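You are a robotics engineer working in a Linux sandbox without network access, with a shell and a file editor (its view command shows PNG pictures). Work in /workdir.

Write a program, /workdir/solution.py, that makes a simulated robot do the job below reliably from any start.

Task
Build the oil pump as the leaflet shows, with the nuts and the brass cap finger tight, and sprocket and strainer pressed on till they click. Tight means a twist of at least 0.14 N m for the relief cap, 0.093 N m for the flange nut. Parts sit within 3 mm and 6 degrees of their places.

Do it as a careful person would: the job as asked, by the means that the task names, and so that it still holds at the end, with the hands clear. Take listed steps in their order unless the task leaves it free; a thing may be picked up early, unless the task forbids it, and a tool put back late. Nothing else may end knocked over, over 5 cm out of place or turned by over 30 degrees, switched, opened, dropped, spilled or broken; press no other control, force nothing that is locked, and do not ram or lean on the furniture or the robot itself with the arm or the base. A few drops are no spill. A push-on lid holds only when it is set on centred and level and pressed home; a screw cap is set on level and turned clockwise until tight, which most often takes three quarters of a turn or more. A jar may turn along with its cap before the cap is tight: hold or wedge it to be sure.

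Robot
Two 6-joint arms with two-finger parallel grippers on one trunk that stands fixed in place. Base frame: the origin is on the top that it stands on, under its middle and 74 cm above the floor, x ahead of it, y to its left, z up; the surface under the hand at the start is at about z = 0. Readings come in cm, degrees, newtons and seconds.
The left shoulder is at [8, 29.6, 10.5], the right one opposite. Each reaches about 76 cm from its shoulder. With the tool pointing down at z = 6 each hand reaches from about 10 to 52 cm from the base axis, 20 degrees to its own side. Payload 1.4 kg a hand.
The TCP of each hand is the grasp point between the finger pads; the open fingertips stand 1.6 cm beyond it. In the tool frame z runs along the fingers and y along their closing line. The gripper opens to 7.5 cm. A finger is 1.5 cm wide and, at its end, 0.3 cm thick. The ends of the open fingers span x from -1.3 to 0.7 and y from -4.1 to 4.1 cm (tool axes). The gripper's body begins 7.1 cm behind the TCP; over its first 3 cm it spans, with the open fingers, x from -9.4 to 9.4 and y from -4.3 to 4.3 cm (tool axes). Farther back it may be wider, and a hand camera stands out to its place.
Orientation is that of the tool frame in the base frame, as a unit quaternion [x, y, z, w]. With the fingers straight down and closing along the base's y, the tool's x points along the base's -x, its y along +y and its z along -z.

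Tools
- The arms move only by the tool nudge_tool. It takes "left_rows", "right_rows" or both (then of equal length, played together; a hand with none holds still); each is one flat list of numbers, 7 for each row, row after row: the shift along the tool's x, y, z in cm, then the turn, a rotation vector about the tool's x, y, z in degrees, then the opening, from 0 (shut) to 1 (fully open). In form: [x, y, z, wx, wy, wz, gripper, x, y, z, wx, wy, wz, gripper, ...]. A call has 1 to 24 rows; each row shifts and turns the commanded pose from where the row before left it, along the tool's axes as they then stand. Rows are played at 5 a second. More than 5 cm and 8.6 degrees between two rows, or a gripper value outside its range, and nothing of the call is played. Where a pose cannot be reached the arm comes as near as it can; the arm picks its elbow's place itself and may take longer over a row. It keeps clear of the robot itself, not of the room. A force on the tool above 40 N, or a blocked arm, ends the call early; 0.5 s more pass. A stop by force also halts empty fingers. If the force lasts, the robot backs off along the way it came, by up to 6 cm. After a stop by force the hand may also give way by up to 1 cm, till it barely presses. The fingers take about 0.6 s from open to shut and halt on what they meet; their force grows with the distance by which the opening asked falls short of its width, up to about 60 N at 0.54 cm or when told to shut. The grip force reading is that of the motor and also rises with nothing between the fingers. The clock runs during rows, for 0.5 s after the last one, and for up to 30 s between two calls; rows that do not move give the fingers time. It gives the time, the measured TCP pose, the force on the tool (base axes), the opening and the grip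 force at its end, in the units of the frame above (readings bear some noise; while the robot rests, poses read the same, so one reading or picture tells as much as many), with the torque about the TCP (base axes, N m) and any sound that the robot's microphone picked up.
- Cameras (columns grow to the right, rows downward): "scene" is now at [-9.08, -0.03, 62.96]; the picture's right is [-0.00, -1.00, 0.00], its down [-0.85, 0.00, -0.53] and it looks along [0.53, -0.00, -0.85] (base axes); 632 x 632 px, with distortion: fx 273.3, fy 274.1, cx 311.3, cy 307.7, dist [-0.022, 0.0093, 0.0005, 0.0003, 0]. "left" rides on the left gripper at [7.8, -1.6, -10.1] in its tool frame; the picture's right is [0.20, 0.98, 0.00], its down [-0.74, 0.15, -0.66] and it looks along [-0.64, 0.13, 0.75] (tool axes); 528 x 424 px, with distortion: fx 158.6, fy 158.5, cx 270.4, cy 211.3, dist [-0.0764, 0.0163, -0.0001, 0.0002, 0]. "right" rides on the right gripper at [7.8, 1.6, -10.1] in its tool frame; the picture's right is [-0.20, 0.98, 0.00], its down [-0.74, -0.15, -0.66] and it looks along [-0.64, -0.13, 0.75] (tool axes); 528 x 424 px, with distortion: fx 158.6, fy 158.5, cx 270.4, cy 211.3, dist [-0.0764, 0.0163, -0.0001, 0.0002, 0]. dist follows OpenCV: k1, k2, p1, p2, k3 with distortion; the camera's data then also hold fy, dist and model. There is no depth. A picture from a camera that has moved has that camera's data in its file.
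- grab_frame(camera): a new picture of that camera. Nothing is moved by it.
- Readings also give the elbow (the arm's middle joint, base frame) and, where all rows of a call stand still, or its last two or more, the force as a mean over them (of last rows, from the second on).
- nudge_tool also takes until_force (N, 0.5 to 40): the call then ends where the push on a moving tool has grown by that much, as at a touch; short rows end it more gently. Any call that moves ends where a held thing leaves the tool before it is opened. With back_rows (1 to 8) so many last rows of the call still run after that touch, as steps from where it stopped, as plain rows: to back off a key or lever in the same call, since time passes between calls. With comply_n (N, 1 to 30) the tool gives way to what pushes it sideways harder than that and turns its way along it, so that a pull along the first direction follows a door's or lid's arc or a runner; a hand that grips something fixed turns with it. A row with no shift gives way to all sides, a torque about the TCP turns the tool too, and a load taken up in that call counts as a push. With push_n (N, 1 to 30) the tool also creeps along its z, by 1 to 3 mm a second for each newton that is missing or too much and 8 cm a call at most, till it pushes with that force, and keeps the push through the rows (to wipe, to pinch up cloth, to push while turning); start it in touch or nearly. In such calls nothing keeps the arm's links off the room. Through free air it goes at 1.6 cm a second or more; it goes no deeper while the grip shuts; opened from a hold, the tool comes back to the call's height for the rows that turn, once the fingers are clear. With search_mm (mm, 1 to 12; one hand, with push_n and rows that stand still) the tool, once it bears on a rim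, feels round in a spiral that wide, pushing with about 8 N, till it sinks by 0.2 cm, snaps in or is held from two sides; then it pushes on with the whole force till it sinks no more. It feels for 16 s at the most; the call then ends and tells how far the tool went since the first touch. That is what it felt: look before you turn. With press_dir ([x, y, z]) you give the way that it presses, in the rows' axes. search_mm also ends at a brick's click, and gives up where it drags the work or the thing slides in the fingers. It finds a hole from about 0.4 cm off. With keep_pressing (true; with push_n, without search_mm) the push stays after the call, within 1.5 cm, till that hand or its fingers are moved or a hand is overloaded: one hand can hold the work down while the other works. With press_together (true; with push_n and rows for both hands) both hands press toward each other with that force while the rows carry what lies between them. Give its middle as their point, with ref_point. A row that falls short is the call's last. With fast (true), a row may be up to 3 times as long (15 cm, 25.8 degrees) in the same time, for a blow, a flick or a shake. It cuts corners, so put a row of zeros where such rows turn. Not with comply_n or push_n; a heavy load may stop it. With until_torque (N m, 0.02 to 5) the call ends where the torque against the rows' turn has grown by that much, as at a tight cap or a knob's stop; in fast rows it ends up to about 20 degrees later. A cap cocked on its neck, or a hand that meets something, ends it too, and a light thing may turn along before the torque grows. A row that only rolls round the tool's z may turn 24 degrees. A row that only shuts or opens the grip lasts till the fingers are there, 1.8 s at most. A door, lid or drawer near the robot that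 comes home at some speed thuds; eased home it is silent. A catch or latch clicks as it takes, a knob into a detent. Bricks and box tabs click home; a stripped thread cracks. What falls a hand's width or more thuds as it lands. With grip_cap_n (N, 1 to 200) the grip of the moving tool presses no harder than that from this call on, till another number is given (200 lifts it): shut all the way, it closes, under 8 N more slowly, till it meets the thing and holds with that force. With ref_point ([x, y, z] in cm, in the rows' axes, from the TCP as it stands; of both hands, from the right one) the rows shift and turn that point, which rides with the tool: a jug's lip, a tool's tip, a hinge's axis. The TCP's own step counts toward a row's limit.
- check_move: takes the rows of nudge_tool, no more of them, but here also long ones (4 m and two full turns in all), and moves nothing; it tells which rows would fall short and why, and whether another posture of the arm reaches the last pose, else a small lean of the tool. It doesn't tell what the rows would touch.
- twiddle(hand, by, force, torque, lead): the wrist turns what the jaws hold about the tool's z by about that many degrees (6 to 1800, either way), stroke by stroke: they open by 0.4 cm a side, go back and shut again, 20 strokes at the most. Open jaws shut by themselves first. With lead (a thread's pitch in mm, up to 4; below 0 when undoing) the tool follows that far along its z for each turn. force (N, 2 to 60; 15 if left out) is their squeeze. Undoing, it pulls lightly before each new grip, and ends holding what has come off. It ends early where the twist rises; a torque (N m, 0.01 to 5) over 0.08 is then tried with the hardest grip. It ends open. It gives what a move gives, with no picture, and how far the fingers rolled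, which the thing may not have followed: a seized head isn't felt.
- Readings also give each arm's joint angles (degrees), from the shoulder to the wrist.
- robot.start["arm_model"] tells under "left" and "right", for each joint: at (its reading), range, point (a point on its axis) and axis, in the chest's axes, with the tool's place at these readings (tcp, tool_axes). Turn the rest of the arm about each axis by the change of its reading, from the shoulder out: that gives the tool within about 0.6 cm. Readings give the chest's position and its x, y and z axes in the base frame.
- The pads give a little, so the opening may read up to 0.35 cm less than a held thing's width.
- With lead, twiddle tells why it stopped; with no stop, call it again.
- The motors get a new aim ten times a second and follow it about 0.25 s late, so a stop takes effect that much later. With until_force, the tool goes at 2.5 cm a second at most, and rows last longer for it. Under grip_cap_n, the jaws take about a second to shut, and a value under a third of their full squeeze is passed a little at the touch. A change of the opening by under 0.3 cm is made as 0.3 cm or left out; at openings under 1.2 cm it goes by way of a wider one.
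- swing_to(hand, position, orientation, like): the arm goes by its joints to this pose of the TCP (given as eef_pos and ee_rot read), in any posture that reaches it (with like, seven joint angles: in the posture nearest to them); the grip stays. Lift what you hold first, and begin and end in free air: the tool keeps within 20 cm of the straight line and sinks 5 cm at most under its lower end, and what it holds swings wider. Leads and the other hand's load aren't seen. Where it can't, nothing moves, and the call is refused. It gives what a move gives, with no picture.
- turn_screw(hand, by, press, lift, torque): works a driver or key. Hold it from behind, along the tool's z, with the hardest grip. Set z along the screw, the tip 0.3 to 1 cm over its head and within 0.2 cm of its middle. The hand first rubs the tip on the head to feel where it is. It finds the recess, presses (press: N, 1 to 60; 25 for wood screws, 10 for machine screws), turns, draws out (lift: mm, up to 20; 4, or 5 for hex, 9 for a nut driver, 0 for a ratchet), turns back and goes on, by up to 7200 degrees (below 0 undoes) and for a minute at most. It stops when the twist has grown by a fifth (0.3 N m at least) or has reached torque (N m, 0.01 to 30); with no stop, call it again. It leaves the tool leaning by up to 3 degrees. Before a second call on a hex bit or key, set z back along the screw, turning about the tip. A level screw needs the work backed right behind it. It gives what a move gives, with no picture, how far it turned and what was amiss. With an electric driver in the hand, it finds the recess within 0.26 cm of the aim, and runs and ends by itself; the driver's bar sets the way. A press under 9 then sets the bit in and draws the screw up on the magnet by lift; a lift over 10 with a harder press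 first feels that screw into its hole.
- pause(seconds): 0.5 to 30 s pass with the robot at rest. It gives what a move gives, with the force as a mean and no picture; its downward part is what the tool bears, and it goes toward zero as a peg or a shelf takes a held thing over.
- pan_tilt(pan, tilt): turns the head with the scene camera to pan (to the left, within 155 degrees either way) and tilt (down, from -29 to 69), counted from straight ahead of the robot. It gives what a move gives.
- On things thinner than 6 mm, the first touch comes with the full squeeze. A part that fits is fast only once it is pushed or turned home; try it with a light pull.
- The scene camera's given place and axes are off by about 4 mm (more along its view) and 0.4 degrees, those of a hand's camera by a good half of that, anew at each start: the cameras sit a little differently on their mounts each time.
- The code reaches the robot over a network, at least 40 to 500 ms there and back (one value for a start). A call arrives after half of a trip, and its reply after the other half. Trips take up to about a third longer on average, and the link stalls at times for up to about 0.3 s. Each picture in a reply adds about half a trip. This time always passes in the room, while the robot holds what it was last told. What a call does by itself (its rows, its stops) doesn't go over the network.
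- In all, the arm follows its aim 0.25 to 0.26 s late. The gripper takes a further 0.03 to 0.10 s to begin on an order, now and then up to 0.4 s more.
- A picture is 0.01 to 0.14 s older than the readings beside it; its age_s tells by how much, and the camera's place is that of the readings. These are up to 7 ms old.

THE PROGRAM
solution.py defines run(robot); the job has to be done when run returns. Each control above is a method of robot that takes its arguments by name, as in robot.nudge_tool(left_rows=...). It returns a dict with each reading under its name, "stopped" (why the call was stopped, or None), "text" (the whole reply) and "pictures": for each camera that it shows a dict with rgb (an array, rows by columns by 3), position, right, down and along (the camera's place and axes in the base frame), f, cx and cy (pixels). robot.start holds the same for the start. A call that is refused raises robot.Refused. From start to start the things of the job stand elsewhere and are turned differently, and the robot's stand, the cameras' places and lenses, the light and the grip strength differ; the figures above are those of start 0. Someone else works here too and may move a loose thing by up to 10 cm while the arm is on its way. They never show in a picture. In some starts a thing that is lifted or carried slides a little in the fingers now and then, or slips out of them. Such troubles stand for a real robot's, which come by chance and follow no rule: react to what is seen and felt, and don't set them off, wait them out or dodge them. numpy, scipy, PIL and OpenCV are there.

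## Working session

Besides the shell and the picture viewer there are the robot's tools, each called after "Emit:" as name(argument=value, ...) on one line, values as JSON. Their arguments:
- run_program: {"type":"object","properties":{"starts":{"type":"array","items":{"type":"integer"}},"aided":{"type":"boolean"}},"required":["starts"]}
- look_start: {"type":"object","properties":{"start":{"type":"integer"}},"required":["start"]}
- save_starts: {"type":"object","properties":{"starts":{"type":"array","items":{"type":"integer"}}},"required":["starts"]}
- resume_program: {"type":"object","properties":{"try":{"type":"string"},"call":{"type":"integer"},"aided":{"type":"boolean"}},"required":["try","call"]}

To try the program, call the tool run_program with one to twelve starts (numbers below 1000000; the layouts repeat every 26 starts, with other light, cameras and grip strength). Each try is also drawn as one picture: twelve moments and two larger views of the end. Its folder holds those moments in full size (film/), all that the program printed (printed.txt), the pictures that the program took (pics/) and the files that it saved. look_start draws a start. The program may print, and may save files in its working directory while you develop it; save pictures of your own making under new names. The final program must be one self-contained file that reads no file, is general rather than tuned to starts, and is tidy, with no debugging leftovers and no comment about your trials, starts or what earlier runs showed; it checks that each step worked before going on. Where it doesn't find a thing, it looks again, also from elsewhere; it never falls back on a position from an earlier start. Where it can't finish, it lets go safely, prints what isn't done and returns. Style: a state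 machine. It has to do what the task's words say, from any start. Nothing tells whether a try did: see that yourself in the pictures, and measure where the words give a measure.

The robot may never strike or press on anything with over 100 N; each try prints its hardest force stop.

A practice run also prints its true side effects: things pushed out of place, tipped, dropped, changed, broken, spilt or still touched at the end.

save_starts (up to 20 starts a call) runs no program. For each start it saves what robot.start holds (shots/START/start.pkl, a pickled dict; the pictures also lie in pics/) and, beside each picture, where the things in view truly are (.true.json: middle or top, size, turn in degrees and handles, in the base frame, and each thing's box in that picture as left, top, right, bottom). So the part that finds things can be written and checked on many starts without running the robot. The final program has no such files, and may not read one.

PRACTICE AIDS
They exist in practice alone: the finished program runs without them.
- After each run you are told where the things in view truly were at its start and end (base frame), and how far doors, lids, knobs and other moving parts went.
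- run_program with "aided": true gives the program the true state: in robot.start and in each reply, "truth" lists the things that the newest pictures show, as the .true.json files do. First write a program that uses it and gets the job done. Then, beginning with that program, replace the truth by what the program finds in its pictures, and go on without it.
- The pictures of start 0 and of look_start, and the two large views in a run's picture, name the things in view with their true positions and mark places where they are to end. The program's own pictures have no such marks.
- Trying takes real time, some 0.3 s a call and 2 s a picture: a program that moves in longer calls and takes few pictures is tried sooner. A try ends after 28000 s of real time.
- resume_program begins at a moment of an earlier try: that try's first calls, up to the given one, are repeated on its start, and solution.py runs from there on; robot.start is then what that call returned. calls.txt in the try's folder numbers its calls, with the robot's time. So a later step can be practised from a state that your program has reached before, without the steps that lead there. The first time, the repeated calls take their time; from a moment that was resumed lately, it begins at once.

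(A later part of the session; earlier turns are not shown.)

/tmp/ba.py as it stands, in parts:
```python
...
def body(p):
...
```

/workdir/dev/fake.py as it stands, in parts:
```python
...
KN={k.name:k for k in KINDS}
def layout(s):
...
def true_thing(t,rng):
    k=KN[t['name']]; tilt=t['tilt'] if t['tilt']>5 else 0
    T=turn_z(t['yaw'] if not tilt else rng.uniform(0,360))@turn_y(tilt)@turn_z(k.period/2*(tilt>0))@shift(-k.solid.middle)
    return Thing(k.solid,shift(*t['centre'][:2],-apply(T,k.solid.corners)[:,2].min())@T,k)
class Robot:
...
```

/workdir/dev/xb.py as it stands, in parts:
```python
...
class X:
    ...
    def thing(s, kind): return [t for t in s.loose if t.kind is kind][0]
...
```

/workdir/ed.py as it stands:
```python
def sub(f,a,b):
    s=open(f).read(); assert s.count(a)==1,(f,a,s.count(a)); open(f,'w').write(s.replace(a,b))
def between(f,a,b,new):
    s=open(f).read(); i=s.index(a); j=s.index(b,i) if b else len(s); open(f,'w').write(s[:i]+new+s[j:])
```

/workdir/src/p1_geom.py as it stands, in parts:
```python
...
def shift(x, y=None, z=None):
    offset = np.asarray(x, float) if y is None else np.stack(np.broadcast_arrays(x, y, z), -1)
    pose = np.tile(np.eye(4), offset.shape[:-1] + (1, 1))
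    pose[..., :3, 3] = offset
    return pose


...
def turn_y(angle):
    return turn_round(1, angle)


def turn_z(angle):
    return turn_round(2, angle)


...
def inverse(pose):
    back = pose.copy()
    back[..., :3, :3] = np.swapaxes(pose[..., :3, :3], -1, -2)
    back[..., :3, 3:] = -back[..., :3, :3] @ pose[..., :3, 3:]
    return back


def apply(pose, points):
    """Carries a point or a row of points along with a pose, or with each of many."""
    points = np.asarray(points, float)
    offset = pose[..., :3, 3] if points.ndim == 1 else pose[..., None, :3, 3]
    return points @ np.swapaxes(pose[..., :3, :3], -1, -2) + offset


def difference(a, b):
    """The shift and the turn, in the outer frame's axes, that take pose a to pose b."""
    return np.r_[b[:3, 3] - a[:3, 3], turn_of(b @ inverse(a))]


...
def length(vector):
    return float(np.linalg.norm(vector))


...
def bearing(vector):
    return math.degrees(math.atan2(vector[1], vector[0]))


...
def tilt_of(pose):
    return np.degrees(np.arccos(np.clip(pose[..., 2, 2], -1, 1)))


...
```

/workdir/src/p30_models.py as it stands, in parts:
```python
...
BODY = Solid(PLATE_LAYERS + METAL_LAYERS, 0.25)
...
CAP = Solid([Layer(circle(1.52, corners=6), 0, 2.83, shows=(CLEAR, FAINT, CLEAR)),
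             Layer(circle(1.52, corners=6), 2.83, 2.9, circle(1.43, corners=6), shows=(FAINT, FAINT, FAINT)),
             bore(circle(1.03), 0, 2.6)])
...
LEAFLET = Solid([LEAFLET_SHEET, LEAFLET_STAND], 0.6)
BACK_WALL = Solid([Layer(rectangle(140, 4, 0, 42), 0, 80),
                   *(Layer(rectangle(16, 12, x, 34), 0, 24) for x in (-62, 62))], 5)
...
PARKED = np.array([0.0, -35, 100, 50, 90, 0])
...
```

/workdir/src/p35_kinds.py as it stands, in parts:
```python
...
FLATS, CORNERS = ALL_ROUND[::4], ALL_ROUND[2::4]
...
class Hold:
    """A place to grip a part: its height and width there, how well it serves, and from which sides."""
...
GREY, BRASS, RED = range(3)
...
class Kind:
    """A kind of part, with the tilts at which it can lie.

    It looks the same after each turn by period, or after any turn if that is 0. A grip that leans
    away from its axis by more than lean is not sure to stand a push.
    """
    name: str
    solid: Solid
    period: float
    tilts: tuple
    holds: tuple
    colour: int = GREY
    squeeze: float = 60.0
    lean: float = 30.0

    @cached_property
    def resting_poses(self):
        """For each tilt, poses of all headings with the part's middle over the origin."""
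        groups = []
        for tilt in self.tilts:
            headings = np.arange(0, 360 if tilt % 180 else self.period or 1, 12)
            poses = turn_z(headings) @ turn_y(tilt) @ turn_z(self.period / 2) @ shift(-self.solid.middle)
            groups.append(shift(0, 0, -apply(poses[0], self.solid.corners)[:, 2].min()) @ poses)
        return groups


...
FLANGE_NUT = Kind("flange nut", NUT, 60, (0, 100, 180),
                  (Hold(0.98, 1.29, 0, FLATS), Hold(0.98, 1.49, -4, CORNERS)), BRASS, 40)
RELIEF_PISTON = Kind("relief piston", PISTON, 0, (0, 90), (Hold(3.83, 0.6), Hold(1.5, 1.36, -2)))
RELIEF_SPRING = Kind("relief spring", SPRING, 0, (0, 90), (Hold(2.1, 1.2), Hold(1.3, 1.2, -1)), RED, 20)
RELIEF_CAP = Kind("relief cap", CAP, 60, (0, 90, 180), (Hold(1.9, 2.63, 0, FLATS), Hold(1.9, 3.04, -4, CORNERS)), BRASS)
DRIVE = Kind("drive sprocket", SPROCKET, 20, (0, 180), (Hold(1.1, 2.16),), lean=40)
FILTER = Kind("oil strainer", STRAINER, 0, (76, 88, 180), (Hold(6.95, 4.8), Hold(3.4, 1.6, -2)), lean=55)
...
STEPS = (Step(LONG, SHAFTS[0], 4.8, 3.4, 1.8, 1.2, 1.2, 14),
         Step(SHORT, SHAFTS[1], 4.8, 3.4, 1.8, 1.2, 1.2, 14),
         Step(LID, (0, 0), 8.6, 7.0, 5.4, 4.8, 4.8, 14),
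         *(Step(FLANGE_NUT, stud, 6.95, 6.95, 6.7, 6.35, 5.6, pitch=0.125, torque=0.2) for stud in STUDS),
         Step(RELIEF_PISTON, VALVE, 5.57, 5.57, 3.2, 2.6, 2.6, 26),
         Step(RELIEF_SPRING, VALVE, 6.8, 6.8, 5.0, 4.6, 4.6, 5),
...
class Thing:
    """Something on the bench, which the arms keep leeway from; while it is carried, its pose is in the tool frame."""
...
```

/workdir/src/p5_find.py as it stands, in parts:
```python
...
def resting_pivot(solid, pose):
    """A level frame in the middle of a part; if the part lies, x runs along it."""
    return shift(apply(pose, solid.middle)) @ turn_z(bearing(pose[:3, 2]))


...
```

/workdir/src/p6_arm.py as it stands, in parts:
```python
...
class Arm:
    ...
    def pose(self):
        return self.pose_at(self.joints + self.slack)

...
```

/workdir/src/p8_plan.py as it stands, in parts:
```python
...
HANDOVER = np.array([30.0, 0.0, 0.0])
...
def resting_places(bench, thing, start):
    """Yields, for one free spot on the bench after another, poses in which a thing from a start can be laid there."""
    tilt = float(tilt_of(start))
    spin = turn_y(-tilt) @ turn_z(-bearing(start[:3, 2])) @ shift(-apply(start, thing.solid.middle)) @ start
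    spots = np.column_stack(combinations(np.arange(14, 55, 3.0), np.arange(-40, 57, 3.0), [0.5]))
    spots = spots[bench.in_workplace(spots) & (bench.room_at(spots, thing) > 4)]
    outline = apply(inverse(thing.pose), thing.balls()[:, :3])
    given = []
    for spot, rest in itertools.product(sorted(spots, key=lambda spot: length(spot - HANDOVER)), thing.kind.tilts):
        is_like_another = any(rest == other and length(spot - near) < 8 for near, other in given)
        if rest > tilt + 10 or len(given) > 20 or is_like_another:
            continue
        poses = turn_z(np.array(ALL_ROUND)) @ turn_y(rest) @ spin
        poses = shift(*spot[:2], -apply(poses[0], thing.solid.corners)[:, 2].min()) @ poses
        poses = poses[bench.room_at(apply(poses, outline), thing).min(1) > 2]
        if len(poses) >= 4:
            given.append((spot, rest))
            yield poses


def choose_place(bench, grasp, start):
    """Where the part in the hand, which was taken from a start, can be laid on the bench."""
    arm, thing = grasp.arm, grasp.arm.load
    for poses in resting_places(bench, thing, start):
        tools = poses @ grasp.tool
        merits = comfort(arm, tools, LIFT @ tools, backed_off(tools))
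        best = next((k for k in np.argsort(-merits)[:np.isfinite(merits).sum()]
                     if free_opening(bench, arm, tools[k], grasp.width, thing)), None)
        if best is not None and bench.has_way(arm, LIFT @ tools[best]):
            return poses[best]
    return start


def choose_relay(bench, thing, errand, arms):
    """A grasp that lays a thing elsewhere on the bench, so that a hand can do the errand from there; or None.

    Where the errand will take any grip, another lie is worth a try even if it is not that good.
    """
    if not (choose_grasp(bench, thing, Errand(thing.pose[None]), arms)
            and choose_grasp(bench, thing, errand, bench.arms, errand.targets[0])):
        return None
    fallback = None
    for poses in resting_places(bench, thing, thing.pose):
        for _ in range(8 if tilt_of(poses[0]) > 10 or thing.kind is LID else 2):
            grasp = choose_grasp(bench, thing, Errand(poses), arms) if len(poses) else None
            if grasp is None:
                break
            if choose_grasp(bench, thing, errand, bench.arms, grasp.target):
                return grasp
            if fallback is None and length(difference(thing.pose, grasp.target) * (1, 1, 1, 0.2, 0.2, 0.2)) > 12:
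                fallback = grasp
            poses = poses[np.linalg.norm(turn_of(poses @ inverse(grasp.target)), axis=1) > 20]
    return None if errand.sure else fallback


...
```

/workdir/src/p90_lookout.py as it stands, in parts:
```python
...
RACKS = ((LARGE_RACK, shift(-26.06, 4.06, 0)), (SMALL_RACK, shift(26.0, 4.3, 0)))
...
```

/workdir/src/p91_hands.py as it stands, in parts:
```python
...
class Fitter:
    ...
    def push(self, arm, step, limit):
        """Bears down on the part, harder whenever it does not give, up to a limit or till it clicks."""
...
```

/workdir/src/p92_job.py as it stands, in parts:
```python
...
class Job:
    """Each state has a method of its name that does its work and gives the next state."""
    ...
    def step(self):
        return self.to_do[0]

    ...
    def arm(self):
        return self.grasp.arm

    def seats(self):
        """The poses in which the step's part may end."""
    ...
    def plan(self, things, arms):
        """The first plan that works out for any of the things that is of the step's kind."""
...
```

```bash
cd /workdir && cat src/p6_arm.py src/p30_models.py
```

```text
# ---------------------------------------------------------------------------
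# An arm. Its readings come from its motors, so it learns how far the hand lies
# off them from the pictures that its camera takes of the pump body.
# ---------------------------------------------------------------------------

class Setback(Exception):
    """A step did not work out."""


class NoWay(Setback):
    """An arm cannot get to where it should go."""


class FellShort(Setback):
    """The robot ended a move early, to keep clear of itself."""


class Tightened(Setback):
    """A turning hand was stopped by the twist that it met."""


ROW_SHIFT, ROW_TURN, ROWS_IN_CALL = 4.0, 8.0, 24
HAND_MIDDLE = (-4.4, 0.0, -11.0)
SAG = np.array([0, 0.011, 0, 0.038, 0.06, 0])
SLACK = np.array([0.12, 0, 0, 0, 0.03, 0.065])
DRAG = np.array([0.1, 0.25, 0.15, 0.12, 0.12, 0.1])
JOINT_STIFFNESS = np.radians([80, 80, 80, 10, 10, 10])
# The errors: of the six joints' zeros, of the root's place and tilt, and of the hand in the present posture.
ZEROS, ROOT, POSTURE = slice(0, 6), slice(6, 11), slice(11, 17)
ERROR_MEAN = np.r_[np.zeros(6), 0, 0, -0.35, 0, -0.8, np.zeros(6)]
ERROR_SPREAD = np.r_[1.2, 0.6, 0.9, 2.0, 1.8, 2.6, 1.0, 0.6, 0.2, 0.25, 0.3, 0.05, 0.05, 0.05, 0.2, 0.2, 0.2]


class Arm:
    def __init__(self, robot, readings, name):
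        self.robot, self.readings, self.name, self.side = robot, readings, name, SIDE[name]
        self.mount = camera_mount(self.side)
        self.errors, self.doubt = ERROR_MEAN.copy(), covariance(ERROR_SPREAD)
        self.slack, self.drag = np.zeros(6), np.zeros(6)
        self.aim, self.parking = self.joints, PARKED
        self.opening = FULL_OPENING
        self.load = None
        self.heard_click = False
        self.barred, self.shunned = [], []

    @property
    def joints(self):
        tool = shift(self.readings[self.name + "_eef_pos"])
        tool[:3, :3] = Rotation.from_quat(self.readings[self.name + "_ee_rot"]).as_matrix()
        solved = joints_for(self.side, tool)
        read = np.delete(self.readings[self.name + "_joint angles"], 2)
        return solved if np.abs(solved - read).max() < 3 else read

    @property
    def width(self):
        return self.readings[self.name + "_grip_width"]

    @property
    def pose(self):
        return self.pose_at(self.joints + self.slack)

    @property
    def goal(self):
        return self.pose_at(self.aim + self.slack)

    @property
    def load_pose(self):
        return self.pose @ self.load.pose

    @property
    def is_parked(self):
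        return length(self.aim - self.parking) < 1

    def _frames(self, errors):
        root = errors[ROOT]
        return (shift(root[:3]) @ turn_about(arm_root(self.side), (*root[3:], 0)),
                shift(errors[POSTURE][:3]) @ turn(errors[POSTURE][3:]))

    def _sag(self, joints):
        return -SAG * joint_motions(self.side, joints, HAND_MIDDLE)[..., 2]

    def pose_at(self, joints, errors=None):
        """Where the tool truly is at these motor angles."""
        errors = self.errors if errors is None else errors
        root, hand = self._frames(errors)
        return root @ link_frames(self.side, joints + errors[ZEROS] + self._sag(joints))[6] @ hand

    def joints_at(self, pose):
        """The motor angles that truly bring the tool to a pose, or to each of many."""
        root, hand = self._frames(self.errors)
        joints = joints_for(self.side, inverse(root) @ pose @ inverse(hand)) - self.errors[ZEROS]
        return joints - self._sag(joints)

    def balls_at(self, joints, opening, load=None):
        carried = np.zeros((0, 4)) if load is None else load.balls()
        centres, radii = arm_balls(self.side, joints + self.errors[ZEROS] + self._sag(joints), opening, carried)
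        return apply(self._frames(self.errors)[0], centres), radii

    def _path(self, waypoints, pace=ROW_SHIFT, swing=ROW_TURN):
        """The motor angles, from the aim on, that lead through waypoints by at most pace cm and swing degrees a row."""
        path = [self.aim]
        for waypoint in np.clip(waypoints, JOINT_LEAST, JOINT_MOST):
            if np.isnan(waypoint).any():
                raise Setback(f"the {self.name} arm is too short")
            steps = self._rows(np.linspace(path[-1], waypoint, 9))
            size = np.linalg.norm([steps[:, :3] / pace, steps[:, 3:6] / swing], axis=-1).max()
            path.extend(np.linspace(path[-1], waypoint, int(8 * size) + 2)[1:])

    def _rows(self, path):
        poses = link_frames(self.side, path)[6]
        steps = inverse(poses[:-1]) @ poses[1:]
        return np.c_[steps[:, :3, 3], turn_of(steps), np.full(len(steps), self.opening / FULL_OPENING)]

    def _bar(self, path, text):
        """Notes any posture of a path that the robot bars to keep clear of itself. Gives its row and shortfall."""
        short = re.search(r"row (\d+):[^)]*short by ([\d.]+) cm", text)
        if short:
            self.barred.append((path[int(short[1])], self.width))
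        return short and (int(short[1]), float(short[2]))

    def is_allowed(self, waypoints, further=()):
        """Whether the robot would let the arm go through waypoints, and then to further postures nearby."""
        if self.load is None and abs(self.width - self.opening) > 0.4:
            self.set_opening(self.opening)
        path = self._path(waypoints)
        some = np.unique(np.linspace(0, len(path) - 1, ROWS_IN_CALL - len(further)).round().astype(int))
        path = np.vstack([path[some], *further])
        with contextlib.suppress(self.robot.Refused):
            reply = self.robot.check_move(**{self.name + "_rows": self._rows(path).ravel().tolist()})
            return not self._bar(path, reply["text"])
        return True

    def follow(self, waypoints, pace=ROW_SHIFT, **options):
        """Moves through motor angles, by at most pace cm a row."""
        path = self._path(waypoints, pace, ROW_TURN * (3 if "fast" in options else 1))
        for first in range(0, len(path) - 1, ROWS_IN_CALL):
            self._play(path[first:first + ROWS_IN_CALL + 1], options)

    def _play(self, path, options):
        rows, before = self._rows(path), self.joints
        reply = self.robot.nudge_tool(**{self.name + "_rows": rows.ravel().tolist()}, **options)
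        self.readings.update(reply)
        after = self.joints
        passed = np.where(np.abs(path[1:] - path[-1]) > 0.6, path[1:], after)
        for change in np.diff(np.vstack([before, passed, after]), axis=0):
            self.slack = np.clip(self.slack - change, -SLACK, SLACK)
        for change in np.diff(path, axis=0):
            self.drag = np.clip(self.drag + change, -DRAG, DRAG)
        self._forget_posture(np.abs(after - before).sum())
        self.heard_click |= any(sound in str(reply.get("heard")) for sound in ("snap", "click"))
        self.aim = path[-1]
        if reply["stopped"] or "out of reach" in reply["text"]:
            self.aim = after
            if reply["stopped"]:
                raise (Tightened if "torque grew" in reply["stopped"] else Setback)(reply["stopped"])
            short = self._bar(path, reply["text"])
            if short:
                row, shortfall = short
                share = min(shortfall / (length(rows[row - 1, :3]) + 0.01), 1)
                self.aim = path[row] + share * (path[row - 1] - path[row])
            raise FellShort(f"a move of the {self.name} arm fell short")

    def renew_aim(self):
        """Gives the motors a known aim; rows only change it, and their errors add up."""
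        tool = link_frames(self.side, self.aim)[6]
        with contextlib.suppress(self.robot.Refused):
            self.readings.update(self.robot.swing_to(
                hand=self.name, position=tool[:3, 3].tolist(), like=list(self.readings[self.name + "_joint angles"]),
                orientation=Rotation.from_matrix(tool[:3, :3]).as_quat().tolist()))

    def _forget_posture(self, travel):
        kept = np.ones(len(self.errors))
        kept[POSTURE] = math.exp(-0.1 - travel / 60)
        self.errors = self.errors * kept
        self.doubt = self.doubt * np.outer(kept, kept) + covariance(ERROR_SPREAD * np.sqrt(1 - kept ** 2))

    def move(self, *poses, pace=ROW_SHIFT, **options):
        """Moves the tool's goal through poses along straight lines."""
        line = [self.goal]
        for pose in poses:
            start, step = line[-1], difference(line[-1], pose)
            number = int(max(length(step[:3]) / pace, length(step[3:]) / (3 * ROW_TURN)) * 1.03) + 1
            line += [moved(start, step * (k + 1) / number) for k in range(number)]
        self.follow(self.joints_at(np.array(line[1:])) - self.slack, pace, **options)

    def settle(self, pose, within=0.05, tries=5, point=(0, 0, 0)):
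        """Corrects for the joints' friction till a point of the tool is where the pose puts it."""
        for _ in range(tries):
            miss = apply(pose, point) - apply(self.pose, point)
            if length(miss * (1, 1, 0.5)) < within and length(difference(self.pose, pose)[3:]) < 1.0:
                return
            wanted = self.joints_at(pose)
            needed = wanted - self.joints - self.slack
            wanted += np.where(np.abs(needed) > 0.04, np.sign(needed) * (SLACK + DRAG), self.drag - self.slack)
            self.follow([wanted + 0.85 * np.clip(self.aim - self.joints - self.drag, -2, 2)])

    def bear_down(self, point, force):
        """Aims the motors so that a point of the tool, which rests on something, presses straight down."""
        joints = self.joints
        torques = -force * joint_motions(self.side, joints, point)[:, 2] / 100
        self.follow([joints + torques / JOINT_STIFFNESS], 0.6)

    def relax(self):
        with contextlib.suppress(FellShort):
            self.follow([self.joints])

    def set_opening(self, opening, **options):
        self.opening = float(np.clip(opening, 0, FULL_OPENING))
        self.follow([self.aim], **options)

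    def _picture(self):
        view = View(self.robot.grab_frame(camera=self.name)["pictures"][self.name])
        view.pose = self.mount
        view.usable[int(view.centre[1] + 0.3 * view.focal[1]):] = 0
        return view

    def look(self):
        """A picture from the hand's camera, with the hand's own parts left out."""
        view = self._picture()
        for layer, _ in fingers(round(self.width, 1)).layers:
            corners = np.vstack(layer.rings())
            if layer.low == FINGER[0][0]:
                corners = np.r_[corners, corners - (0, 0, 1.7)]
            cv2.fillConvexPoly(view.usable, cv2.convexHull(np.round(view.project(corners)).astype(np.int32)), 0)
        view.usable = cv2.erode(view.usable, np.ones((3, 3), np.uint8))
        view.pose = self.pose @ self.mount
        return view

    def find_camera(self):
        """Finds how the camera sits on the hand from pictures of the fingers."""
        views, shapes = [], []
        for opening in (FULL_OPENING, 1.2, 3.4):
            self.set_opening(opening)
            views.append(self._picture())
            shapes.append(fingers(round(self.width, 2)))
        found = fit(shapes, np.eye(4), views, (0.17, 0.17, 0.17, 0.12, 0.12, 0.12), shift(views[0].eye),
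                    reaches=(6, 5, 3, 2, 1.5, 1.5))
        if found.support > 0.4:
            self.mount = inverse(found.pose) @ self.mount

    def _slopes(self, frame):
        """How a thing would seem to stray, along and about a frame's axes, with each of the errors."""
        joints, tool = self.joints + self.slack, self.pose
        nudged = [self.pose_at(joints, self.errors + 0.01 * nudge) for nudge in np.eye(len(self.errors))]
        return np.column_stack([straying(frame, tool @ inverse(pose) @ frame) for pose in nudged]) / 0.01

    def doubt_about(self, frame):
        """The covariance with which a thing in a frame may seem to stray, for all that the arm knows."""
        slopes = self._slopes(frame)
        return slopes @ self.doubt @ slopes.T

    def take_bearings(self, view, body, others=()):
        """Learns from where the pump body shows in a fresh view, and corrects the view's pose."""
        tool, slopes = self.pose, self._slopes(body)
        doubt = slopes @ self.doubt @ slopes.T
        found = fit(BODY, body, [view], doubt, body, others)
        if found.support < 0.62 or np.trace(doubt[:3, :3]) > 0.1:
            found = max(found, best_fit(BODY, [body], view, doubt, body, others), key=lambda one: one.support)
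        if found.support < 0.5 or found.count < 80:
            return False
        gain = self.doubt @ slopes.T @ np.linalg.inv(doubt)
        self.errors = self.errors + gain @ straying(body, found.pose)
        self.doubt = self.doubt - gain @ (doubt - found.doubt) @ gain.T
        self.errors += gain @ (straying(body, found.pose) - straying(body, tool @ inverse(self.pose) @ body))
        view.pose = self.pose @ self.mount
        return True
# ---------------------------------------------------------------------------
# The pump. Its frame lies on the bench under the middle between the gears, with
# x toward the relief valve; each part's frame lies at its foot, on its axis.
# ---------------------------------------------------------------------------

WORKPLACE, BENCH_TOP = np.array([56.0, 35.0]), np.array([66.0, 41.0])
SHAFTS = ((-1.6, 0.0), (1.6, 0.0))
STUDS = ((-5.2, 0.0), (2.4, 3.5), (2.4, -3.5))
VALVE = (7.2, 0.0)
PORT = (-2.4, 6.0)
PLATE_SIZE, PLATE_MIDDLE = (19.6, 15.0), (1.0, 1.32)
PLATE_TOP, POCKET_FLOOR, BODY_TOP, VALVE_TOP, STUD_TOP = 0.77, 2.58, 4.8, 5.57, 6.95
COVER_PLATE = 0.8


def body_outline(inset):
    return hull(*(circle(radius - inset, x, y) for radius, x, y in (
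        (1.27, -5.24, 0), (1.49, 2.38, -3.28), (1.76, 7.14, 0.02), (1.7, -2.35, 5.92), (1.39, -2.5, -2.29))))


PLATE_LAYERS = [
    Layer(rectangle(*PLATE_SIZE, *PLATE_MIDDLE), 0, PLATE_TOP - 0.13, shows=(FAINT, FAINT, HIDDEN)),
    Layer(rectangle(*np.subtract(PLATE_SIZE, 0.15), *PLATE_MIDDLE), PLATE_TOP - 0.13, PLATE_TOP,
          shows=(HIDDEN, FAINT, HIDDEN))]
METAL_LAYERS = [
    *(Layer(circle(0.72, PLATE_MIDDLE[0] + x, PLATE_MIDDLE[1] + y), PLATE_TOP, PLATE_TOP + 0.12,
            shows=(CLEAR, FAINT, HIDDEN)) for x in (-8.6, 8.6) for y in (-6.3, 6.3)),
    *(Layer(circle(0.55, PLATE_MIDDLE[0] + x, PLATE_MIDDLE[1] + y), PLATE_TOP + 0.12, PLATE_TOP + 0.55,
            shows=(HIDDEN, HIDDEN, HIDDEN)) for x in (-8.6, 8.6) for y in (-6.3, 6.3)),
    Layer(body_outline(0), PLATE_TOP, BODY_TOP - 0.07, shows=(HIDDEN, CLEAR, HIDDEN)),
    Layer(body_outline(0.07), BODY_TOP - 0.07, BODY_TOP, shows=(HIDDEN, FAINT, HIDDEN)),
    Layer(circle(1.0, *VALVE), BODY_TOP, VALVE_TOP, shows=(CLEAR, FAINT, FAINT)),
    *(Layer(circle(0.38, *stud), BODY_TOP, STUD_TOP, shows=(CLEAR, FAINT, FAINT)) for stud in STUDS),
    *(bore(circle(1.99, *shaft), POCKET_FLOOR, BODY_TOP) for shaft in SHAFTS),
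    *(bore(circle(0.73, *shaft), PLATE_TOP, POCKET_FLOOR) for shaft in SHAFTS),
    bore(circle(0.71, *VALVE), 1.0, VALVE_TOP),
    bore(circle(0.815, *PORT), 1.0, BODY_TOP)]
BODY = Solid(PLATE_LAYERS + METAL_LAYERS, 0.25)
BODY_BUT_BLUE = Solid([Layer(rectangle(5.2, 0.8, 0, -5.6), PLATE_TOP - 0.1, PLATE_TOP), *METAL_LAYERS], 5)

GEAR_WHEEL = Layer(toothed(10, ((1.2, 0.21), (1.55, 0.2), (1.91, 0.07))), 1.42, 3.58, shows=(CLEAR, CLEAR, FAINT))
GEAR_FOOT = turned(((0, 0.58), (0.12, 0.7), (1.42, 0.7)))
LONG_GEAR = Solid([*GEAR_FOOT, GEAR_WHEEL,
                   *turned(((3.58, 0.7), (5.7, 0.7), (5.8, 0.6), (5.8, 0.49), (7.28, 0.49), (7.4, 0.37)))])
SHORT_GEAR = Solid([*GEAR_FOOT, GEAR_WHEEL, *turned(((3.58, 0.7), (4.68, 0.7), (4.8, 0.58)))])
COVER = Solid([
    Layer(hull(*(circle(1.07, *stud) for stud in STUDS), *(circle(2.55, *shaft) for shaft in SHAFTS)), 0, COVER_PLATE),
    Layer(hull(*(circle(1.16, *shaft) for shaft in SHAFTS)), COVER_PLATE, 2.2, shows=(FAINT, CLEAR, FAINT)),
    *(bore(circle(0.47, *stud), 0, COVER_PLATE) for stud in STUDS),
    *(bore(circle(0.74, *shaft), 0, 2.2) for shaft in SHAFTS)], 0.2)
NUT = Solid([*turned(((0, 0.85), (0.1, 0.85), (0.26, 0.72))),
             Layer(circle(0.745, corners=6), 0.26, 1.05, shows=(CLEAR, CLEAR, FAINT)),
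             bore(circle(0.41), 0, 1.05)], 0.1)
PISTON = Solid(turned(((0, 0.58), (0.1, 0.68), (1.9, 0.68), (1.96, 0.62), (1.96, 0.3), (4.1, 0.3), (4.2, 0.2))), 0.1,
               band=(0.77, 0.96, 0.68))
SPRING = Solid([*turned(((0, 0.6), (2.6, 0.6))), bore(circle(0.44), 0.01, 2.6)], 0.1)
CAP = Solid([Layer(circle(1.52, corners=6), 0, 2.83, shows=(CLEAR, FAINT, CLEAR)),
             Layer(circle(1.52, corners=6), 2.83, 2.9, circle(1.43, corners=6), shows=(FAINT, FAINT, FAINT)),
             bore(circle(1.03), 0, 2.6)])
SPROCKET = Solid([Layer(toothed(18, ((2.33, 0.255), (2.7, 0.055))), 0, 0.38, shows=(FAINT, CLEAR, HIDDEN)),
                  Layer(circle(1.08), 0.38, 1.4), bore(circle(0.55), 0, 1.4)])
STRAINER = Solid(turned(((0, 0.66), (0.15, 0.81), (1.5, 0.81), (1.5, 1.08), (1.75, 1.08), (1.75, 0.81), (5.47, 0.81),
                         (6.5, 2.4), (7.4, 2.4))))

LARGE_RACK = Solid([Layer(rectangle(17.0, 5.66), 0, 1.6, shows=(FAINT, CLEAR, FAINT)),
                    Layer(rectangle(20.6, 2.4), 0, 0.3, shows=(HIDDEN, HIDDEN, HIDDEN)),
                    *(bore(circle(0.75, x), 0.3, 1.6) for x in (-5.7, 0, 5.7))], 0.3)
SMALL_RACK = Solid([Layer(rectangle(11.0, 4.0), 0, 1.3, shows=(FAINT, CLEAR, FAINT)),
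                    Layer(rectangle(14.6, 2.4), 0, 0.3, shows=(HIDDEN, HIDDEN, HIDDEN)),
                    *(bore(circle(0.7, x), 0.3, 1.3) for x in (-2.7, 2.7))], 0.3)
LEAFLET_SHEET = Layer(rectangle(42.2, 0.35), 0, 26.1, rectangle(42.2, 0.35, 0, 15), shows=(FAINT, FAINT, FAINT))
LEAFLET_STAND = Layer(rectangle(41.6, 19, 0, 9.6), 0, 24, rectangle(30, 0.3, 0, 14.1), shows=(HIDDEN, HIDDEN, HIDDEN))
LEAFLET = Solid([LEAFLET_SHEET, LEAFLET_STAND], 0.6)
BACK_WALL = Solid([Layer(rectangle(140, 4, 0, 42), 0, 80),
                   *(Layer(rectangle(16, 12, x, 34), 0, 24) for x in (-62, 62))], 5)


# ---------------------------------------------------------------------------
# The arms' build
# ---------------------------------------------------------------------------

SIDE = {"right": 1, "left": -1}
JOINT_AXES = (2, 1, 1, 1, 0, 2)
JOINT_LEAST = np.array([-148.0, -88, 2, -88, 2, -118])
JOINT_MOST = np.array([173.0, 118, 175, 88, 178, 118])
SHOULDER_OUT, UPPER_ARM, FOREARM, ELBOW_KINK, WRIST = 2.0, 26.4, 25.22, 13.76, 7.4
WRIST_TO_TOOL = np.array([4.4, 0.0, 16.63])
FULL_OPENING = 7.5
DRAWN_IN = np.array([0.0, -35, 100, 70, 90, 0])
PARKED = np.array([0.0, -35, 100, 50, 90, 0])
UPPER_ARM_BALLS, LINK_BALLS = 4, 13
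POINTING_DOWN = turn_y(180)
# Cross-sections of a finger in the tool frame: z, back and front in x, inner and outer face in y.
FINGER = ((-4.81, -5.87, 0.65, 0.286, 2.244), (-1.25, -3.02, 0.65, 0.11, 0.761),
          (1.27, -0.60, 0.65, -0.013, 0.311), (1.374, -0.16, 0.50, -0.018, 0.15))
POLE = Solid([Layer(rectangle(6, 6), 3, 66, rectangle(18, 8, -6))], 5)
POLE_FOOT = Solid([Layer(rectangle(10, 10), 0, 3)], 5)
ARM_FOOT = Solid([Layer(rectangle(8, 21), 0, 1.5), Layer(circle(6, corners=12), 1.5, 12)], 5)
# The robot keeps its hands from these boxes on either side: the middle of each, half its size and the distance.
GUARDED = (((5.75, 30, 0), (0, 6.8, 2.8), 5.7), ((7.4, 30, 0), (0, 0, 10.8), 5.9), ((-0.6, 0, 0), (0, 0, 2.8), 6.7))


@lru_cache(maxsize=64)
def fingers(opening):
    layers = []
    for side in (-1, 1):
        rings = [rectangle(front - back, outer - inner, (front + back) / 2, side * (opening + inner + outer) / 2)
                 for _, back, front, inner, outer in FINGER]
        layers += [Layer(rings[k], FINGER[k][0], FINGER[k + 1][0], rings[k + 1],
                         shows=(HIDDEN, FAINT if k == 2 else HIDDEN, FAINT)) for k in range(3)]
    return Solid(layers)


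def arm_root(side):
    return np.array([6.0, -30.0 * side, 10.5])


def camera_mount(side):
    """Where a hand's camera is meant to sit in the tool frame."""
    right, along = unit((-0.203 * side, 0.979, 0)), unit((-0.643, -0.1333 * side, 0.7543))
    mount = shift(7.8, 1.6 * side, -10.1)
    mount[:3, :3] = Rotation.from_matrix(np.c_[right, np.cross(along, right), along]).as_matrix()
    return mount


def link_frames(side, joints):
    """The frames of the six links, each with its origin in its joint, and then the tool's."""
    q = np.moveaxis(np.asarray(joints, float), -1, 0)
    steps = (shift(arm_root(side)) @ turn_z(side * q[0]),
             shift(SHOULDER_OUT, 0, 0) @ turn_y(q[1]),
             shift(0, 0, UPPER_ARM) @ turn_y(q[2] - ELBOW_KINK),
             shift(0, 0, FOREARM) @ turn_y(q[3] + ELBOW_KINK),
             shift(0, 0, WRIST) @ turn_x(side * (q[4] - 90)),
             turn_z(side * q[5]),
             shift(WRIST_TO_TOOL))
    return list(itertools.accumulate(steps, np.matmul))


def joint_motions(side, joints, point):
    """How a point of the tool shifts (cm) and the tool turns for a radian of each joint: one row a joint."""
    frames = link_frames(side, joints)
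    axes = np.stack([frame[..., :3, axis] * (1 if axis == 1 else side) for frame, axis in zip(frames, JOINT_AXES)], -2)
    levers = np.stack([apply(frames[6], point) - frame[..., :3, 3] for frame in frames[:6]], -2)
    return np.concatenate([np.cross(axes, levers), axes], -1)


def joints_for(side, tool):
    """The joint angles for a tool pose, or for each of many; NaN where the arm is too short."""
    x, y, z = np.moveaxis(apply(tool, -WRIST_TO_TOOL) - arm_root(side), -1, 0)
    swing = np.arctan2(y, x)
    hand = turn_z(-np.degrees(swing)) @ tool
    pitch = np.arctan2(hand[..., 0, 2], hand[..., 2, 2]) % (2 * np.pi)
    out, up = np.hypot(x, y) - SHOULDER_OUT - WRIST * np.sin(pitch), z - WRIST * np.cos(pitch)
    cosine = (out ** 2 + up ** 2 - UPPER_ARM ** 2 - FOREARM ** 2) / (2 * UPPER_ARM * FOREARM)
    bend = np.arccos(np.where(np.abs(cosine) < 1, cosine, np.nan))
    shoulder = np.arctan2(out, up) - np.arctan2(FOREARM * np.sin(bend), UPPER_ARM + FOREARM * cosine)
    elbow = bend + np.radians(ELBOW_KINK)
    yaw = np.pi / 2 - side * np.arcsin(np.clip(hand[..., 1, 2], -1, 1))
    roll = np.arctan2(hand[..., 1, 0], hand[..., 1, 1])
    return np.degrees(np.stack([side * swing, shoulder, elbow, pitch - shoulder - elbow, yaw, side * roll], -1))


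def balls_along(start, end, radius, number):
    return np.c_[np.linspace(start, end, number), np.full(number, radius)]


@lru_cache(maxsize=64)
def finger_balls(opening):
    """Balls (x, y, z, radius) that cover the fingers, in the tool frame."""
    balls = []
    for z, number in ((1.38, 3), (0.85, 4), (0.1, 4), (-0.7, 5), (-1.6, 5), (-2.7, 4), (-3.9, 4)):
        back, front, inner, outer = (np.interp(z, *np.array(FINGER).T[[0, k]]) for k in (1, 2, 3, 4))
        radius = max((outer - inner) / 2, 0.17)
        for y in np.array([-1, 1]) * (opening / 2 + inner + radius):
            balls.append(balls_along((back + radius, y, z), (front - radius, y, z), radius, number))
    return np.vstack(balls)


@lru_cache(maxsize=64)
def hand_balls(side, opening):
    """Balls that cover the gripper's body and the camera, in the tool frame."""
    slides = [balls_along((-9.0, y, -5.7), (-0.4, y, -5.7), 1.3, 6) for y in (-opening / 2 - 1.2, opening / 2 + 1.2)]
    housing = [balls_along((-8.4, y, -7.8), (-0.9, y, -7.8), 2.0, 4) for y in (-2.8, 0, 2.8)]
    camera = camera_mount(side)[:3, 3]
    return np.vstack([*slides, *housing, balls_along((-4.4, 0, -11), (-4.4, 0, -18), 3.8, 3), [(-8, 0, -10.5, 2.5)],
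                      balls_along((0, 0, -14), camera, 1.2, 5), [(*(camera + (0.4, 0, -0.5)), 2.0)]])


def arm_balls(side, joints, opening, carried):
    """The centres and radii of balls that cover an arm, with some room to spare, its fingers and their load."""
    frames = link_frames(side, joints)
    links = ((frames[1], balls_along((0, 0, 8), (0, 0, UPPER_ARM), 5.0, UPPER_ARM_BALLS)),
             (frames[2] @ turn_y(ELBOW_KINK), balls_along((-6, 0, 0), (-6, 0, 24.5), 4.2, 6)),
             (frames[3], balls_along((0, 0, WRIST), (-7, 0, WRIST), 4.0, 3)),
             (frames[6], hand_balls(side, round(opening, 1)) + (0, 0, 0, 0.3)),
             (frames[6], finger_balls(round(opening, 1))),
             (frames[6], carried))
    return (np.concatenate([apply(frame, balls[:, :3]) for frame, balls in links], -2),
            np.concatenate([balls[:, 3] for _, balls in links]))


def guard_gap(side, joints, opening):
    """How far a hand is from where the robot would stop it, which goes by the motors' angles."""
    centres, radii = arm_balls(side, joints, opening, np.zeros((0, 4)))
    centres[..., 1] = np.abs(centres[..., 1])
    gaps = np.min([np.linalg.norm(np.maximum(np.abs(centres - middle) - half, 0), axis=-1) - distance
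                   for middle, half, distance in GUARDED], 0)
    return (gaps - 0.6 * radii)[..., LINK_BALLS:].min(-1)


def ease(joints):
    """How many degrees the joints are from the nearest end of their range, or from a stretched elbow."""
    spare = np.minimum(joints - JOINT_LEAST - (0, 0, 28, 0, 0, 0), JOINT_MOST - joints).min(-1)
    return np.nan_to_num(spare, nan=-99.0)
```

```bash
cd /workdir && cat > dev/n13.py <<'E'
import sys; sys.path.insert(0,'/workdir/dev')
from fake import *
def build(s=25,done=5):
    B,L,tr=layout(s); job=Job(Robot(s)); b=job.bench; rng=np.random.default_rng(0)
    for a in b.arms: a.aim=a.q=PARKED
    b.body=Thing(BODY,B); b.fixed+=[b.body,Thing(LEAFLET,L,leeway=.7),*(Thing(r,B@p,leeway=.2) for r,p in RACKS)]; b.bounds.append(Thing(BACK_WALL,B))
    for st in STEPS[:done]: b.fixed.append(Thing(st.kind.solid,B@shift(*st.place,st.home),st.kind))
    job.to_do=list(STEPS[done:])
    b.loose=[true_thing(t,rng) for t in tr if KN[t['name']] in [st.kind for st in STEPS[done+1:]] and KN[t['name']] is not job.step.kind]
    return job
def lying(k,xy,head,spin,tilt):
    T=turn_z(head)@turn_y(tilt)@turn_z(spin)@shift(-k.solid.middle)
    return Thing(k.solid,shift(*xy,-apply(T,k.solid.corners)[:,2].min())@T,k)
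def tell(job,g):
    if g is None: return 'none'
    seat=length(g.target[:3,3]-job.seats()[0,:3,3])<.1
    return f"{g.arm.name[0]} L{180-tilt_of(g.tool):.0f} w{g.width} m{g.merit:.1f} "+('SEAT' if seat else f"relay {g.target[:2,3].round()} tilt {tilt_of(g.target):.0f} head {bearing(g.target[:3,2]):.0f}")
if __name__=='__main__':
    job=build(); b=job.bench; print(b.body.pose[:2,3])
    for head in range(0,360,30):
      for spin in (0,30):
        t=lying(FLANGE_NUT,(22,-1),head,spin,100); b.loose.append(t); t0=time.time()
        _,g=job.plan([t],b.arms); print(head,spin,tell(job,g),round(time.time()-t0),flush=True); b.loose.remove(t)
E
python3 dev/n13.py
```

```text
[38.27505349  4.50307122]
0 0 r L98 w1.29 m-3.4 relay [20. -1.] tilt 100 head 75 19
0 30 r L98 w1.49 m-7.4 relay [20. -1.] tilt 100 head 75 19
30 0 r L98 w1.29 m-3.3 relay [20. -1.] tilt 100 head 105 15
30 30 r L98 w1.49 m-7.3 relay [20. -1.] tilt 100 head 105 17
60 0 r L98 w1.29 m-3.8 relay [20. -1.] tilt 100 head 135 15
60 30 r L98 w1.49 m-7.8 relay [20. -1.] tilt 100 head 135 18
90 0 r L98 w1.29 m-3.4 relay [20. -1.] tilt 100 head 15 11
90 30 r L98 w1.49 m-7.4 relay [20. -1.] tilt 100 head 15 16
120 0 r L90 w1.29 m-3.3 relay [20. -1.] tilt 100 head 30 15
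120 30 r L90 w1.49 m-7.3 relay [20. -1.] tilt 100 head 30 16
150 0 l L60 w1.29 m-3.5 relay [20. -2.] tilt 100 head 90 13
150 30 l L60 w1.49 m-7.5 relay [20. -2.] tilt 100 head 90 14
180 0 r L90 w1.29 m-5.1 relay [20. -1.] tilt 100 head 30 18
180 30 r L67 w1.49 m-7.7 relay [20. -1.] tilt 100 head -120 16
210 0 r L60 w1.29 m-3.6 relay [20. -0.] tilt 100 head -90 13
210 30 r L60 w1.49 m-7.6 relay [20. -0.] tilt 100 head -90 15
240 0 l L98 w1.29 m-3.3 relay [20. -1.] tilt 100 head -60 12
240 30 l L98 w1.49 m-7.3 relay [20. -1.] tilt 100 head -60 15
270 0 l L98 w1.29 m-3.5 relay [20. -1.] tilt 100 head -15 11
270 30 l L98 w1.49 m-7.5 relay [20. -1.] tilt 100 head -15 15
300 0 l L98 w1.29 m-3.8 relay [20. -1.] tilt 100 head -135 15
300 30 l L98 w1.49 m-7.8 relay [20. -1.] tilt 100 head -135 16
330 0 l L98 w1.29 m-3.3 relay [20. -1.] tilt 100 head -105 16
330 30 l L98 w1.49 m-7.3 relay [20. -1.] tilt 100 head -105 18
```

```bash
cd /workdir && grep -n "corners)\[:, 2\].min()" src/p*.py && python3 - <<'E'
from ed import *
K='src/p35_kinds.py'; P='src/p8_plan.py'; H='src/p91_hands.py'
sub(K,'''    away from its axis by more than lean is not sure to stand a push.
''','''    away from its axis by more than lean is not sure to stand a push. Let go of on the bench at one
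    of its slants, it rocks down to the next lesser tilt.
''')
sub(K,'''    lean: float = 30.0

''','''    lean: float = 30.0
    slants: tuple = ()

''')
sub(K,'''Hold(0.98, 1.49, -4, CORNERS)), BRASS, 40)''','''Hold(0.98, 1.49, -4, CORNERS)), BRASS, 40, slants=(38, 115))''')
sub(K,'''RELIEF_CAP = Kind("relief cap", CAP, 60, (0, 90, 180), (Hold(1.9, 2.63, 0, FLATS), Hold(1.9, 3.04, -4, CORNERS)), BRASS)''',
'''RELIEF_CAP = Kind("relief cap", CAP, 60, (0, 90, 180),
                  (Hold(1.9, 2.63, 0, FLATS), Hold(1.9, 3.04, -4, CORNERS)), BRASS, slants=(20, 112))''')
sub(P,'''    given = []
    for spot, rest in itertools.product(sorted(spots, key=lambda spot: length(spot - HANDOVER)), thing.kind.tilts):
        is_like_another = any(rest == other and length(spot - near) < 8 for near, other in given)
        if rest > tilt + 10 or len(given) > 20 or is_like_another:
            continue
''','''    rests = [rest for rest in sorted(thing.kind.tilts + thing.kind.slants) if -10 <= tilt - rest < 120]
    given = []
    for spot, rest in itertools.product(sorted(spots, key=lambda spot: length(spot - HANDOVER)), rests):
        if len(given) > 20 or any(rest == other and length(spot - near) < 8 for near, other in given):
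            continue
''')
sub(P,'''def choose_place(''','''def settled(kind, pose):
    """The pose that a part rocks down to when it is let go of on the bench."""
    tilt, pivot = tilt_of(pose), resting_pivot(kind.solid, pose)
    pose = pivot @ turn_y(max(rest for rest in kind.tilts if rest < tilt + 1) - tilt) @ inverse(pivot) @ pose
    return shift(0, 0, -apply(pose, kind.solid.corners)[:, 2].min()) @ pose


def choose_place(''')
sub(P,'''    Where the errand will take any grip, another lie is worth a try even if it is not that good.
''','''    Where the errand will take any grip, another lie is worth a try even if it is not that good: the most upright one.
''')
sub(P,'''    fallback = None
''','''    other_lies = []
''')
sub(P,'''bench.arms, grasp.target):
                return grasp
            if fallback is None and length(difference(thing.pose, grasp.target) * (1, 1, 1, 0.2, 0.2, 0.2)) > 12:
                fallback = grasp
''','''bench.arms, settled(thing.kind, grasp.target)):
                return grasp
            if length(difference(thing.pose, grasp.target) * (1, 1, 1, 0.2, 0.2, 0.2)) > 12:
                other_lies.append(grasp)
''')
sub(P,'''    return None if errand.sure else fallback
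''','''    return None if errand.sure else min(other_lies, key=lambda grasp: round(tilt_of(grasp.target)), default=None)
''')
E
python3 dev/n13.py
```

```text
src/p35_kinds.py:46:            groups.append(shift(0, 0, -apply(poses[0], self.solid.corners)[:, 2].min()) @ poses)
src/p8_plan.py:126:        poses = shift(*spot[:2], -apply(poses[0], thing.solid.corners)[:, 2].min()) @ poses
src/p91_hands.py:193:            pose = shift(0, 0, -apply(pose, thing.solid.corners)[:, 2].min()) @ pose
[38.27505349  4.50307122]
0 0 r L98 w1.29 m-3.4 relay [20. -1.] tilt 100 head 75 14
0 30 r L98 w1.49 m-7.4 relay [20. -1.] tilt 100 head 75 15
30 0 r L98 w1.29 m-3.3 relay [20. -1.] tilt 100 head 105 14
30 30 r L98 w1.49 m-7.3 relay [20. -1.] tilt 100 head 105 15
60 0 l L75 w1.29 m-4.0 relay [20. -1.] tilt 38 head -60 0
60 30 l L75 w1.49 m-8.0 relay [20. -1.] tilt 38 head -60 0
90 0 r L98 w1.29 m-3.4 relay [20. -1.] tilt 100 head 15 10
90 30 l L67 w1.49 m-9.8 relay [20. -1.] tilt 38 head 45 0
120 0 l L52 w1.29 m-1.9 relay [20. -1.] tilt 38 head 45 0
120 30 l L52 w1.49 m-5.8 relay [20. -1.] tilt 38 head 180 0
150 0 r L75 w1.29 m-2.7 relay [20. -1.] tilt 38 head 60 0
150 30 r L75 w1.49 m-6.7 relay [20. -1.] tilt 38 head 60 1
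180 0 r L82 w1.29 m-4.0 relay [20. -1.] tilt 38 head 60 0
180 30 r L82 w1.49 m-8.0 relay [20. -1.] tilt 38 head 60 0
210 0 l L75 w1.29 m-2.7 relay [20. -1.] tilt 38 head -60 0
210 30 l L75 w1.49 m-6.7 relay [20. -1.] tilt 38 head -60 0
240 0 r L52 w1.29 m-1.4 relay [20. -1.] tilt 38 head -60 0
240 30 r L52 w1.49 m-5.4 relay [20. -1.] tilt 38 head -60 0
270 0 l L98 w1.29 m-3.5 relay [20. -1.] tilt 100 head -15 9
270 30 r L67 w1.49 m-9.3 relay [20. -1.] tilt 38 head -45 0
300 0 r L82 w1.29 m-4.3 relay [20. -1.] tilt 38 head 60 0
300 30 r L82 w1.49 m-8.3 relay [20. -1.] tilt 38 head 60 0
330 0 r L82 w1.29 m-3.3 relay [20. -1.] tilt 38 head 60 0
330 30 r L82 w1.49 m-7.3 relay [20. -1.] tilt 38 head 60 0
```

```bash
cd /workdir && sed -n 1,60p src/p1_geom.py; sed -n '/^class Solid/,$p' src/p2_solid.py
```

```text
"""Builds the oil pump in the leaflet's order: both gears, the cover, three nuts, the relief valve's piston,
spring and cap, the sprocket and the strainer.

The parts are found, and their poses measured, by fitting models of their shapes to the edges in the cameras'
pictures. The same fits of the pump body tell each arm how far its hand lies off its readings. A state machine
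(Job, at the end) takes each part through the same states: search, inspect, take, set in, press or screw, check.
A step that does not work out is a setback, after which the part is looked for anew.
"""

import contextlib
import itertools
import math
import re
from collections import Counter
from dataclasses import dataclass
from enum import Enum, auto
from functools import cached_property, lru_cache, partial

import cv2
import numpy as np
from scipy import ndimage
from scipy.spatial import ConvexHull, cKDTree
from scipy.spatial.transform import Rotation


# ---------------------------------------------------------------------------
# Poses: 4 x 4 matrices, in centimetres and degrees
# ---------------------------------------------------------------------------

UP = np.array([0.0, 0.0, 1.0])


def shift(x, y=None, z=None):
    offset = np.asarray(x, float) if y is None else np.stack(np.broadcast_arrays(x, y, z), -1)
    pose = np.tile(np.eye(4), offset.shape[:-1] + (1, 1))
    pose[..., :3, 3] = offset
    return pose


def turn(vector):
    """The pose that turns by a rotation vector."""
    pose = np.eye(4)
    pose[:3, :3] = cv2.Rodrigues(np.radians(np.asarray(vector, float)))[0]
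    return pose


def turn_round(axis, angle):
    a, b = (axis + 1) % 3, (axis + 2) % 3
    pose = np.tile(np.eye(4), np.shape(angle) + (1, 1))
    pose[..., a, a] = pose[..., b, b] = np.cos(np.radians(angle))
    pose[..., b, a] = np.sin(np.radians(angle))
    pose[..., a, b] = -pose[..., b, a]
    return pose


def turn_x(angle):
    return turn_round(0, angle)


def turn_y(angle):
class Solid:
    """Layers, each added to or bored out of those before; band is (low, high, radius) of a dark ring on it."""
    CELL = 0.04
    CREASE = math.cos(math.radians(40))

    def __init__(self, layers, spacing=0.15, band=None):
        self.spacing = spacing
        self.pieces = [layer.shell() for layer in layers if not layer.hole]
        corners = np.vstack(self.pieces)
        self.corners = corners[ConvexHull(corners).vertices]
        self.least, self.most = corners.min(0), corners.max(0)
        self.middle, self.radius = (self.least + self.most) / 2, length(self.most - self.least) / 2
        self.layers = [(layer, self._inside_test(layer)) for layer in layers]
        samples = [edge for layer in layers for edge in self._edges(layer, spacing)]
        points, along, first, second, shows = (np.concatenate(column) for column in zip(*samples))
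        around = [self.contains(points + 0.08 * (a * unit(first + second) + b * unit(first - second)))
                  for a, b in ((1, 0), (-1, 0), (0, 1), (0, -1))]
        sharp = np.sum(first * second, 1) < self.CREASE
        real = (~around[0] & around[1]) & (shows != HIDDEN) & ~(sharp & (around[2] != around[3]))
        samples = [[column[real] for column in (points, along, first, second, sharp & (shows == CLEAR), ~real)]]
        for height, sign in zip(band or (), (1, -1)):
            out, always = np.c_[circle(1), np.zeros(36)], np.ones(36, bool)
            samples.append((out * band[2] + height * UP, sign * np.cross(UP, out), out, out, always, always))
        self.points, self.along, *self.faces, self.clear, self.dark_on_left = map(np.concatenate, zip(*samples))

    def _inside_test(self, layer):
        if layer.head is not None:
            walls = layer.walls()
            offsets = np.sum(walls * layer.rings()[0], 1)
            return lambda points: np.all(points @ walls.T < offsets, 1)
        size = np.ceil((self.most - self.least)[:2] / self.CELL).astype(int) + 2
        corners = np.round((layer.outline - self.least[:2]) / self.CELL * 16).astype(np.int32)
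        mask = cv2.fillPoly(np.zeros(size[::-1], np.uint8), [corners], 1, shift=4).T > 0
        return lambda points: mask[tuple(np.round((points[:, :2] - self.least[:2]) / self.CELL).astype(int).T)]

    @staticmethod
    def _edges(layer, spacing):
        """Yields points on edges, with the edge's direction, its two faces' normals and how it shows."""
        foot, head = layer.rings()
        walls = layer.walls() * (-1 if layer.hole else 1)
        for shows, ring, normal in zip(layer.shows, (foot, head), (-UP, UP)):
            sides = np.roll(ring, -1, 0) - ring
            ends = np.r_[0, np.cumsum(np.linalg.norm(sides, axis=1))]
            number = max(16, int(ends[-1] / spacing))
            marks = (np.arange(number) + 0.5) * ends[-1] / number
            side = np.searchsorted(ends, marks) - 1
            along = unit(sides[side])
            for sign in (1, -1):
                yield (ring[side] + along * (marks - ends[side])[:, None], along, walls[side],
                       np.tile(sign * normal, (number, 1)), np.full(number, shows))
        number = int(np.linalg.norm(head - foot, axis=1).max() / spacing)
        for k in range(number):
            yield (foot + (head - foot) * (k + 0.5) / number, unit(head - foot), walls, np.roll(walls, 1, 0),
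                   np.full(len(foot), layer.shows[2]))

    def contains(self, points):
        result = np.zeros(points.shape[:-1], bool)
        near = np.all((points > self.least) & (points < self.most), axis=-1)
        points = points[near]
        inside = np.zeros(len(points), bool)
        for layer, test in self.layers:
            level = np.flatnonzero((points[:, 2] >= layer.low) & (points[:, 2] < layer.high))
            inside[level[test(points[level])]] = not layer.hole
        result[near] = inside
        return result

    def hides(self, points, eye):
        """Which of the points the solid hides from the eye (all in the solid's frame)."""
        rays = eye - points
        reach = np.linalg.norm(rays, axis=1)
        rays = rays / reach[:, None] + 1e-9
        a, b = (self.least - points) / rays, (self.most - points) / rays
        enter = np.maximum(np.minimum(a, b).max(1), 0.1)
        leave = np.minimum(np.maximum(a, b).min(1), reach)
        crossing = np.flatnonzero(leave > enter)
        steps = enter[crossing, None] + (leave - enter)[crossing, None] * np.linspace(0.02, 1, 36) ** 1.5
        hidden = np.zeros(len(points), bool)
        hidden[crossing] = self.contains(points[crossing, None] + steps[..., None] * rays[crossing, None]).any(1)
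        return hidden

    def edges_seen_from(self, eye):
        first, second = (np.sum(face * (eye - self.points), 1) > 0 for face in self.faces)
        index = np.flatnonzero((first != second) | (self.clear & first))
        lifted = self.points[index] + 0.07 * unit(self.faces[0][index] + self.faces[1][index])
        return index[~self.hides(lifted, eye)]

    @cached_property
    def _distance_field(self):
        cell = max(0.08, (self.most - self.least).max() / 100)
        origin = self.least - 1.5 + cell / 2
        axes = [np.arange(low, high + 1.5, cell) for low, high in zip(origin, self.most)]
        outside = ~self.contains(np.stack(np.meshgrid(*axes, indexing="ij"), -1))
        return origin, cell, (ndimage.distance_transform_edt(outside) - 0.5) * cell

    def distance(self, points):
        """How far points in the solid's frame are from it, at the least."""
        origin, cell, distances = self._distance_field
        cells = (points - origin) / cell
        nearest = np.clip(cells, 0, np.array(distances.shape) - 1)
        within = distances[tuple(np.moveaxis(np.round(nearest).astype(int), -1, 0))]
        return np.sign(within) * np.hypot(within, np.linalg.norm(cells - nearest, axis=-1) * cell)
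```

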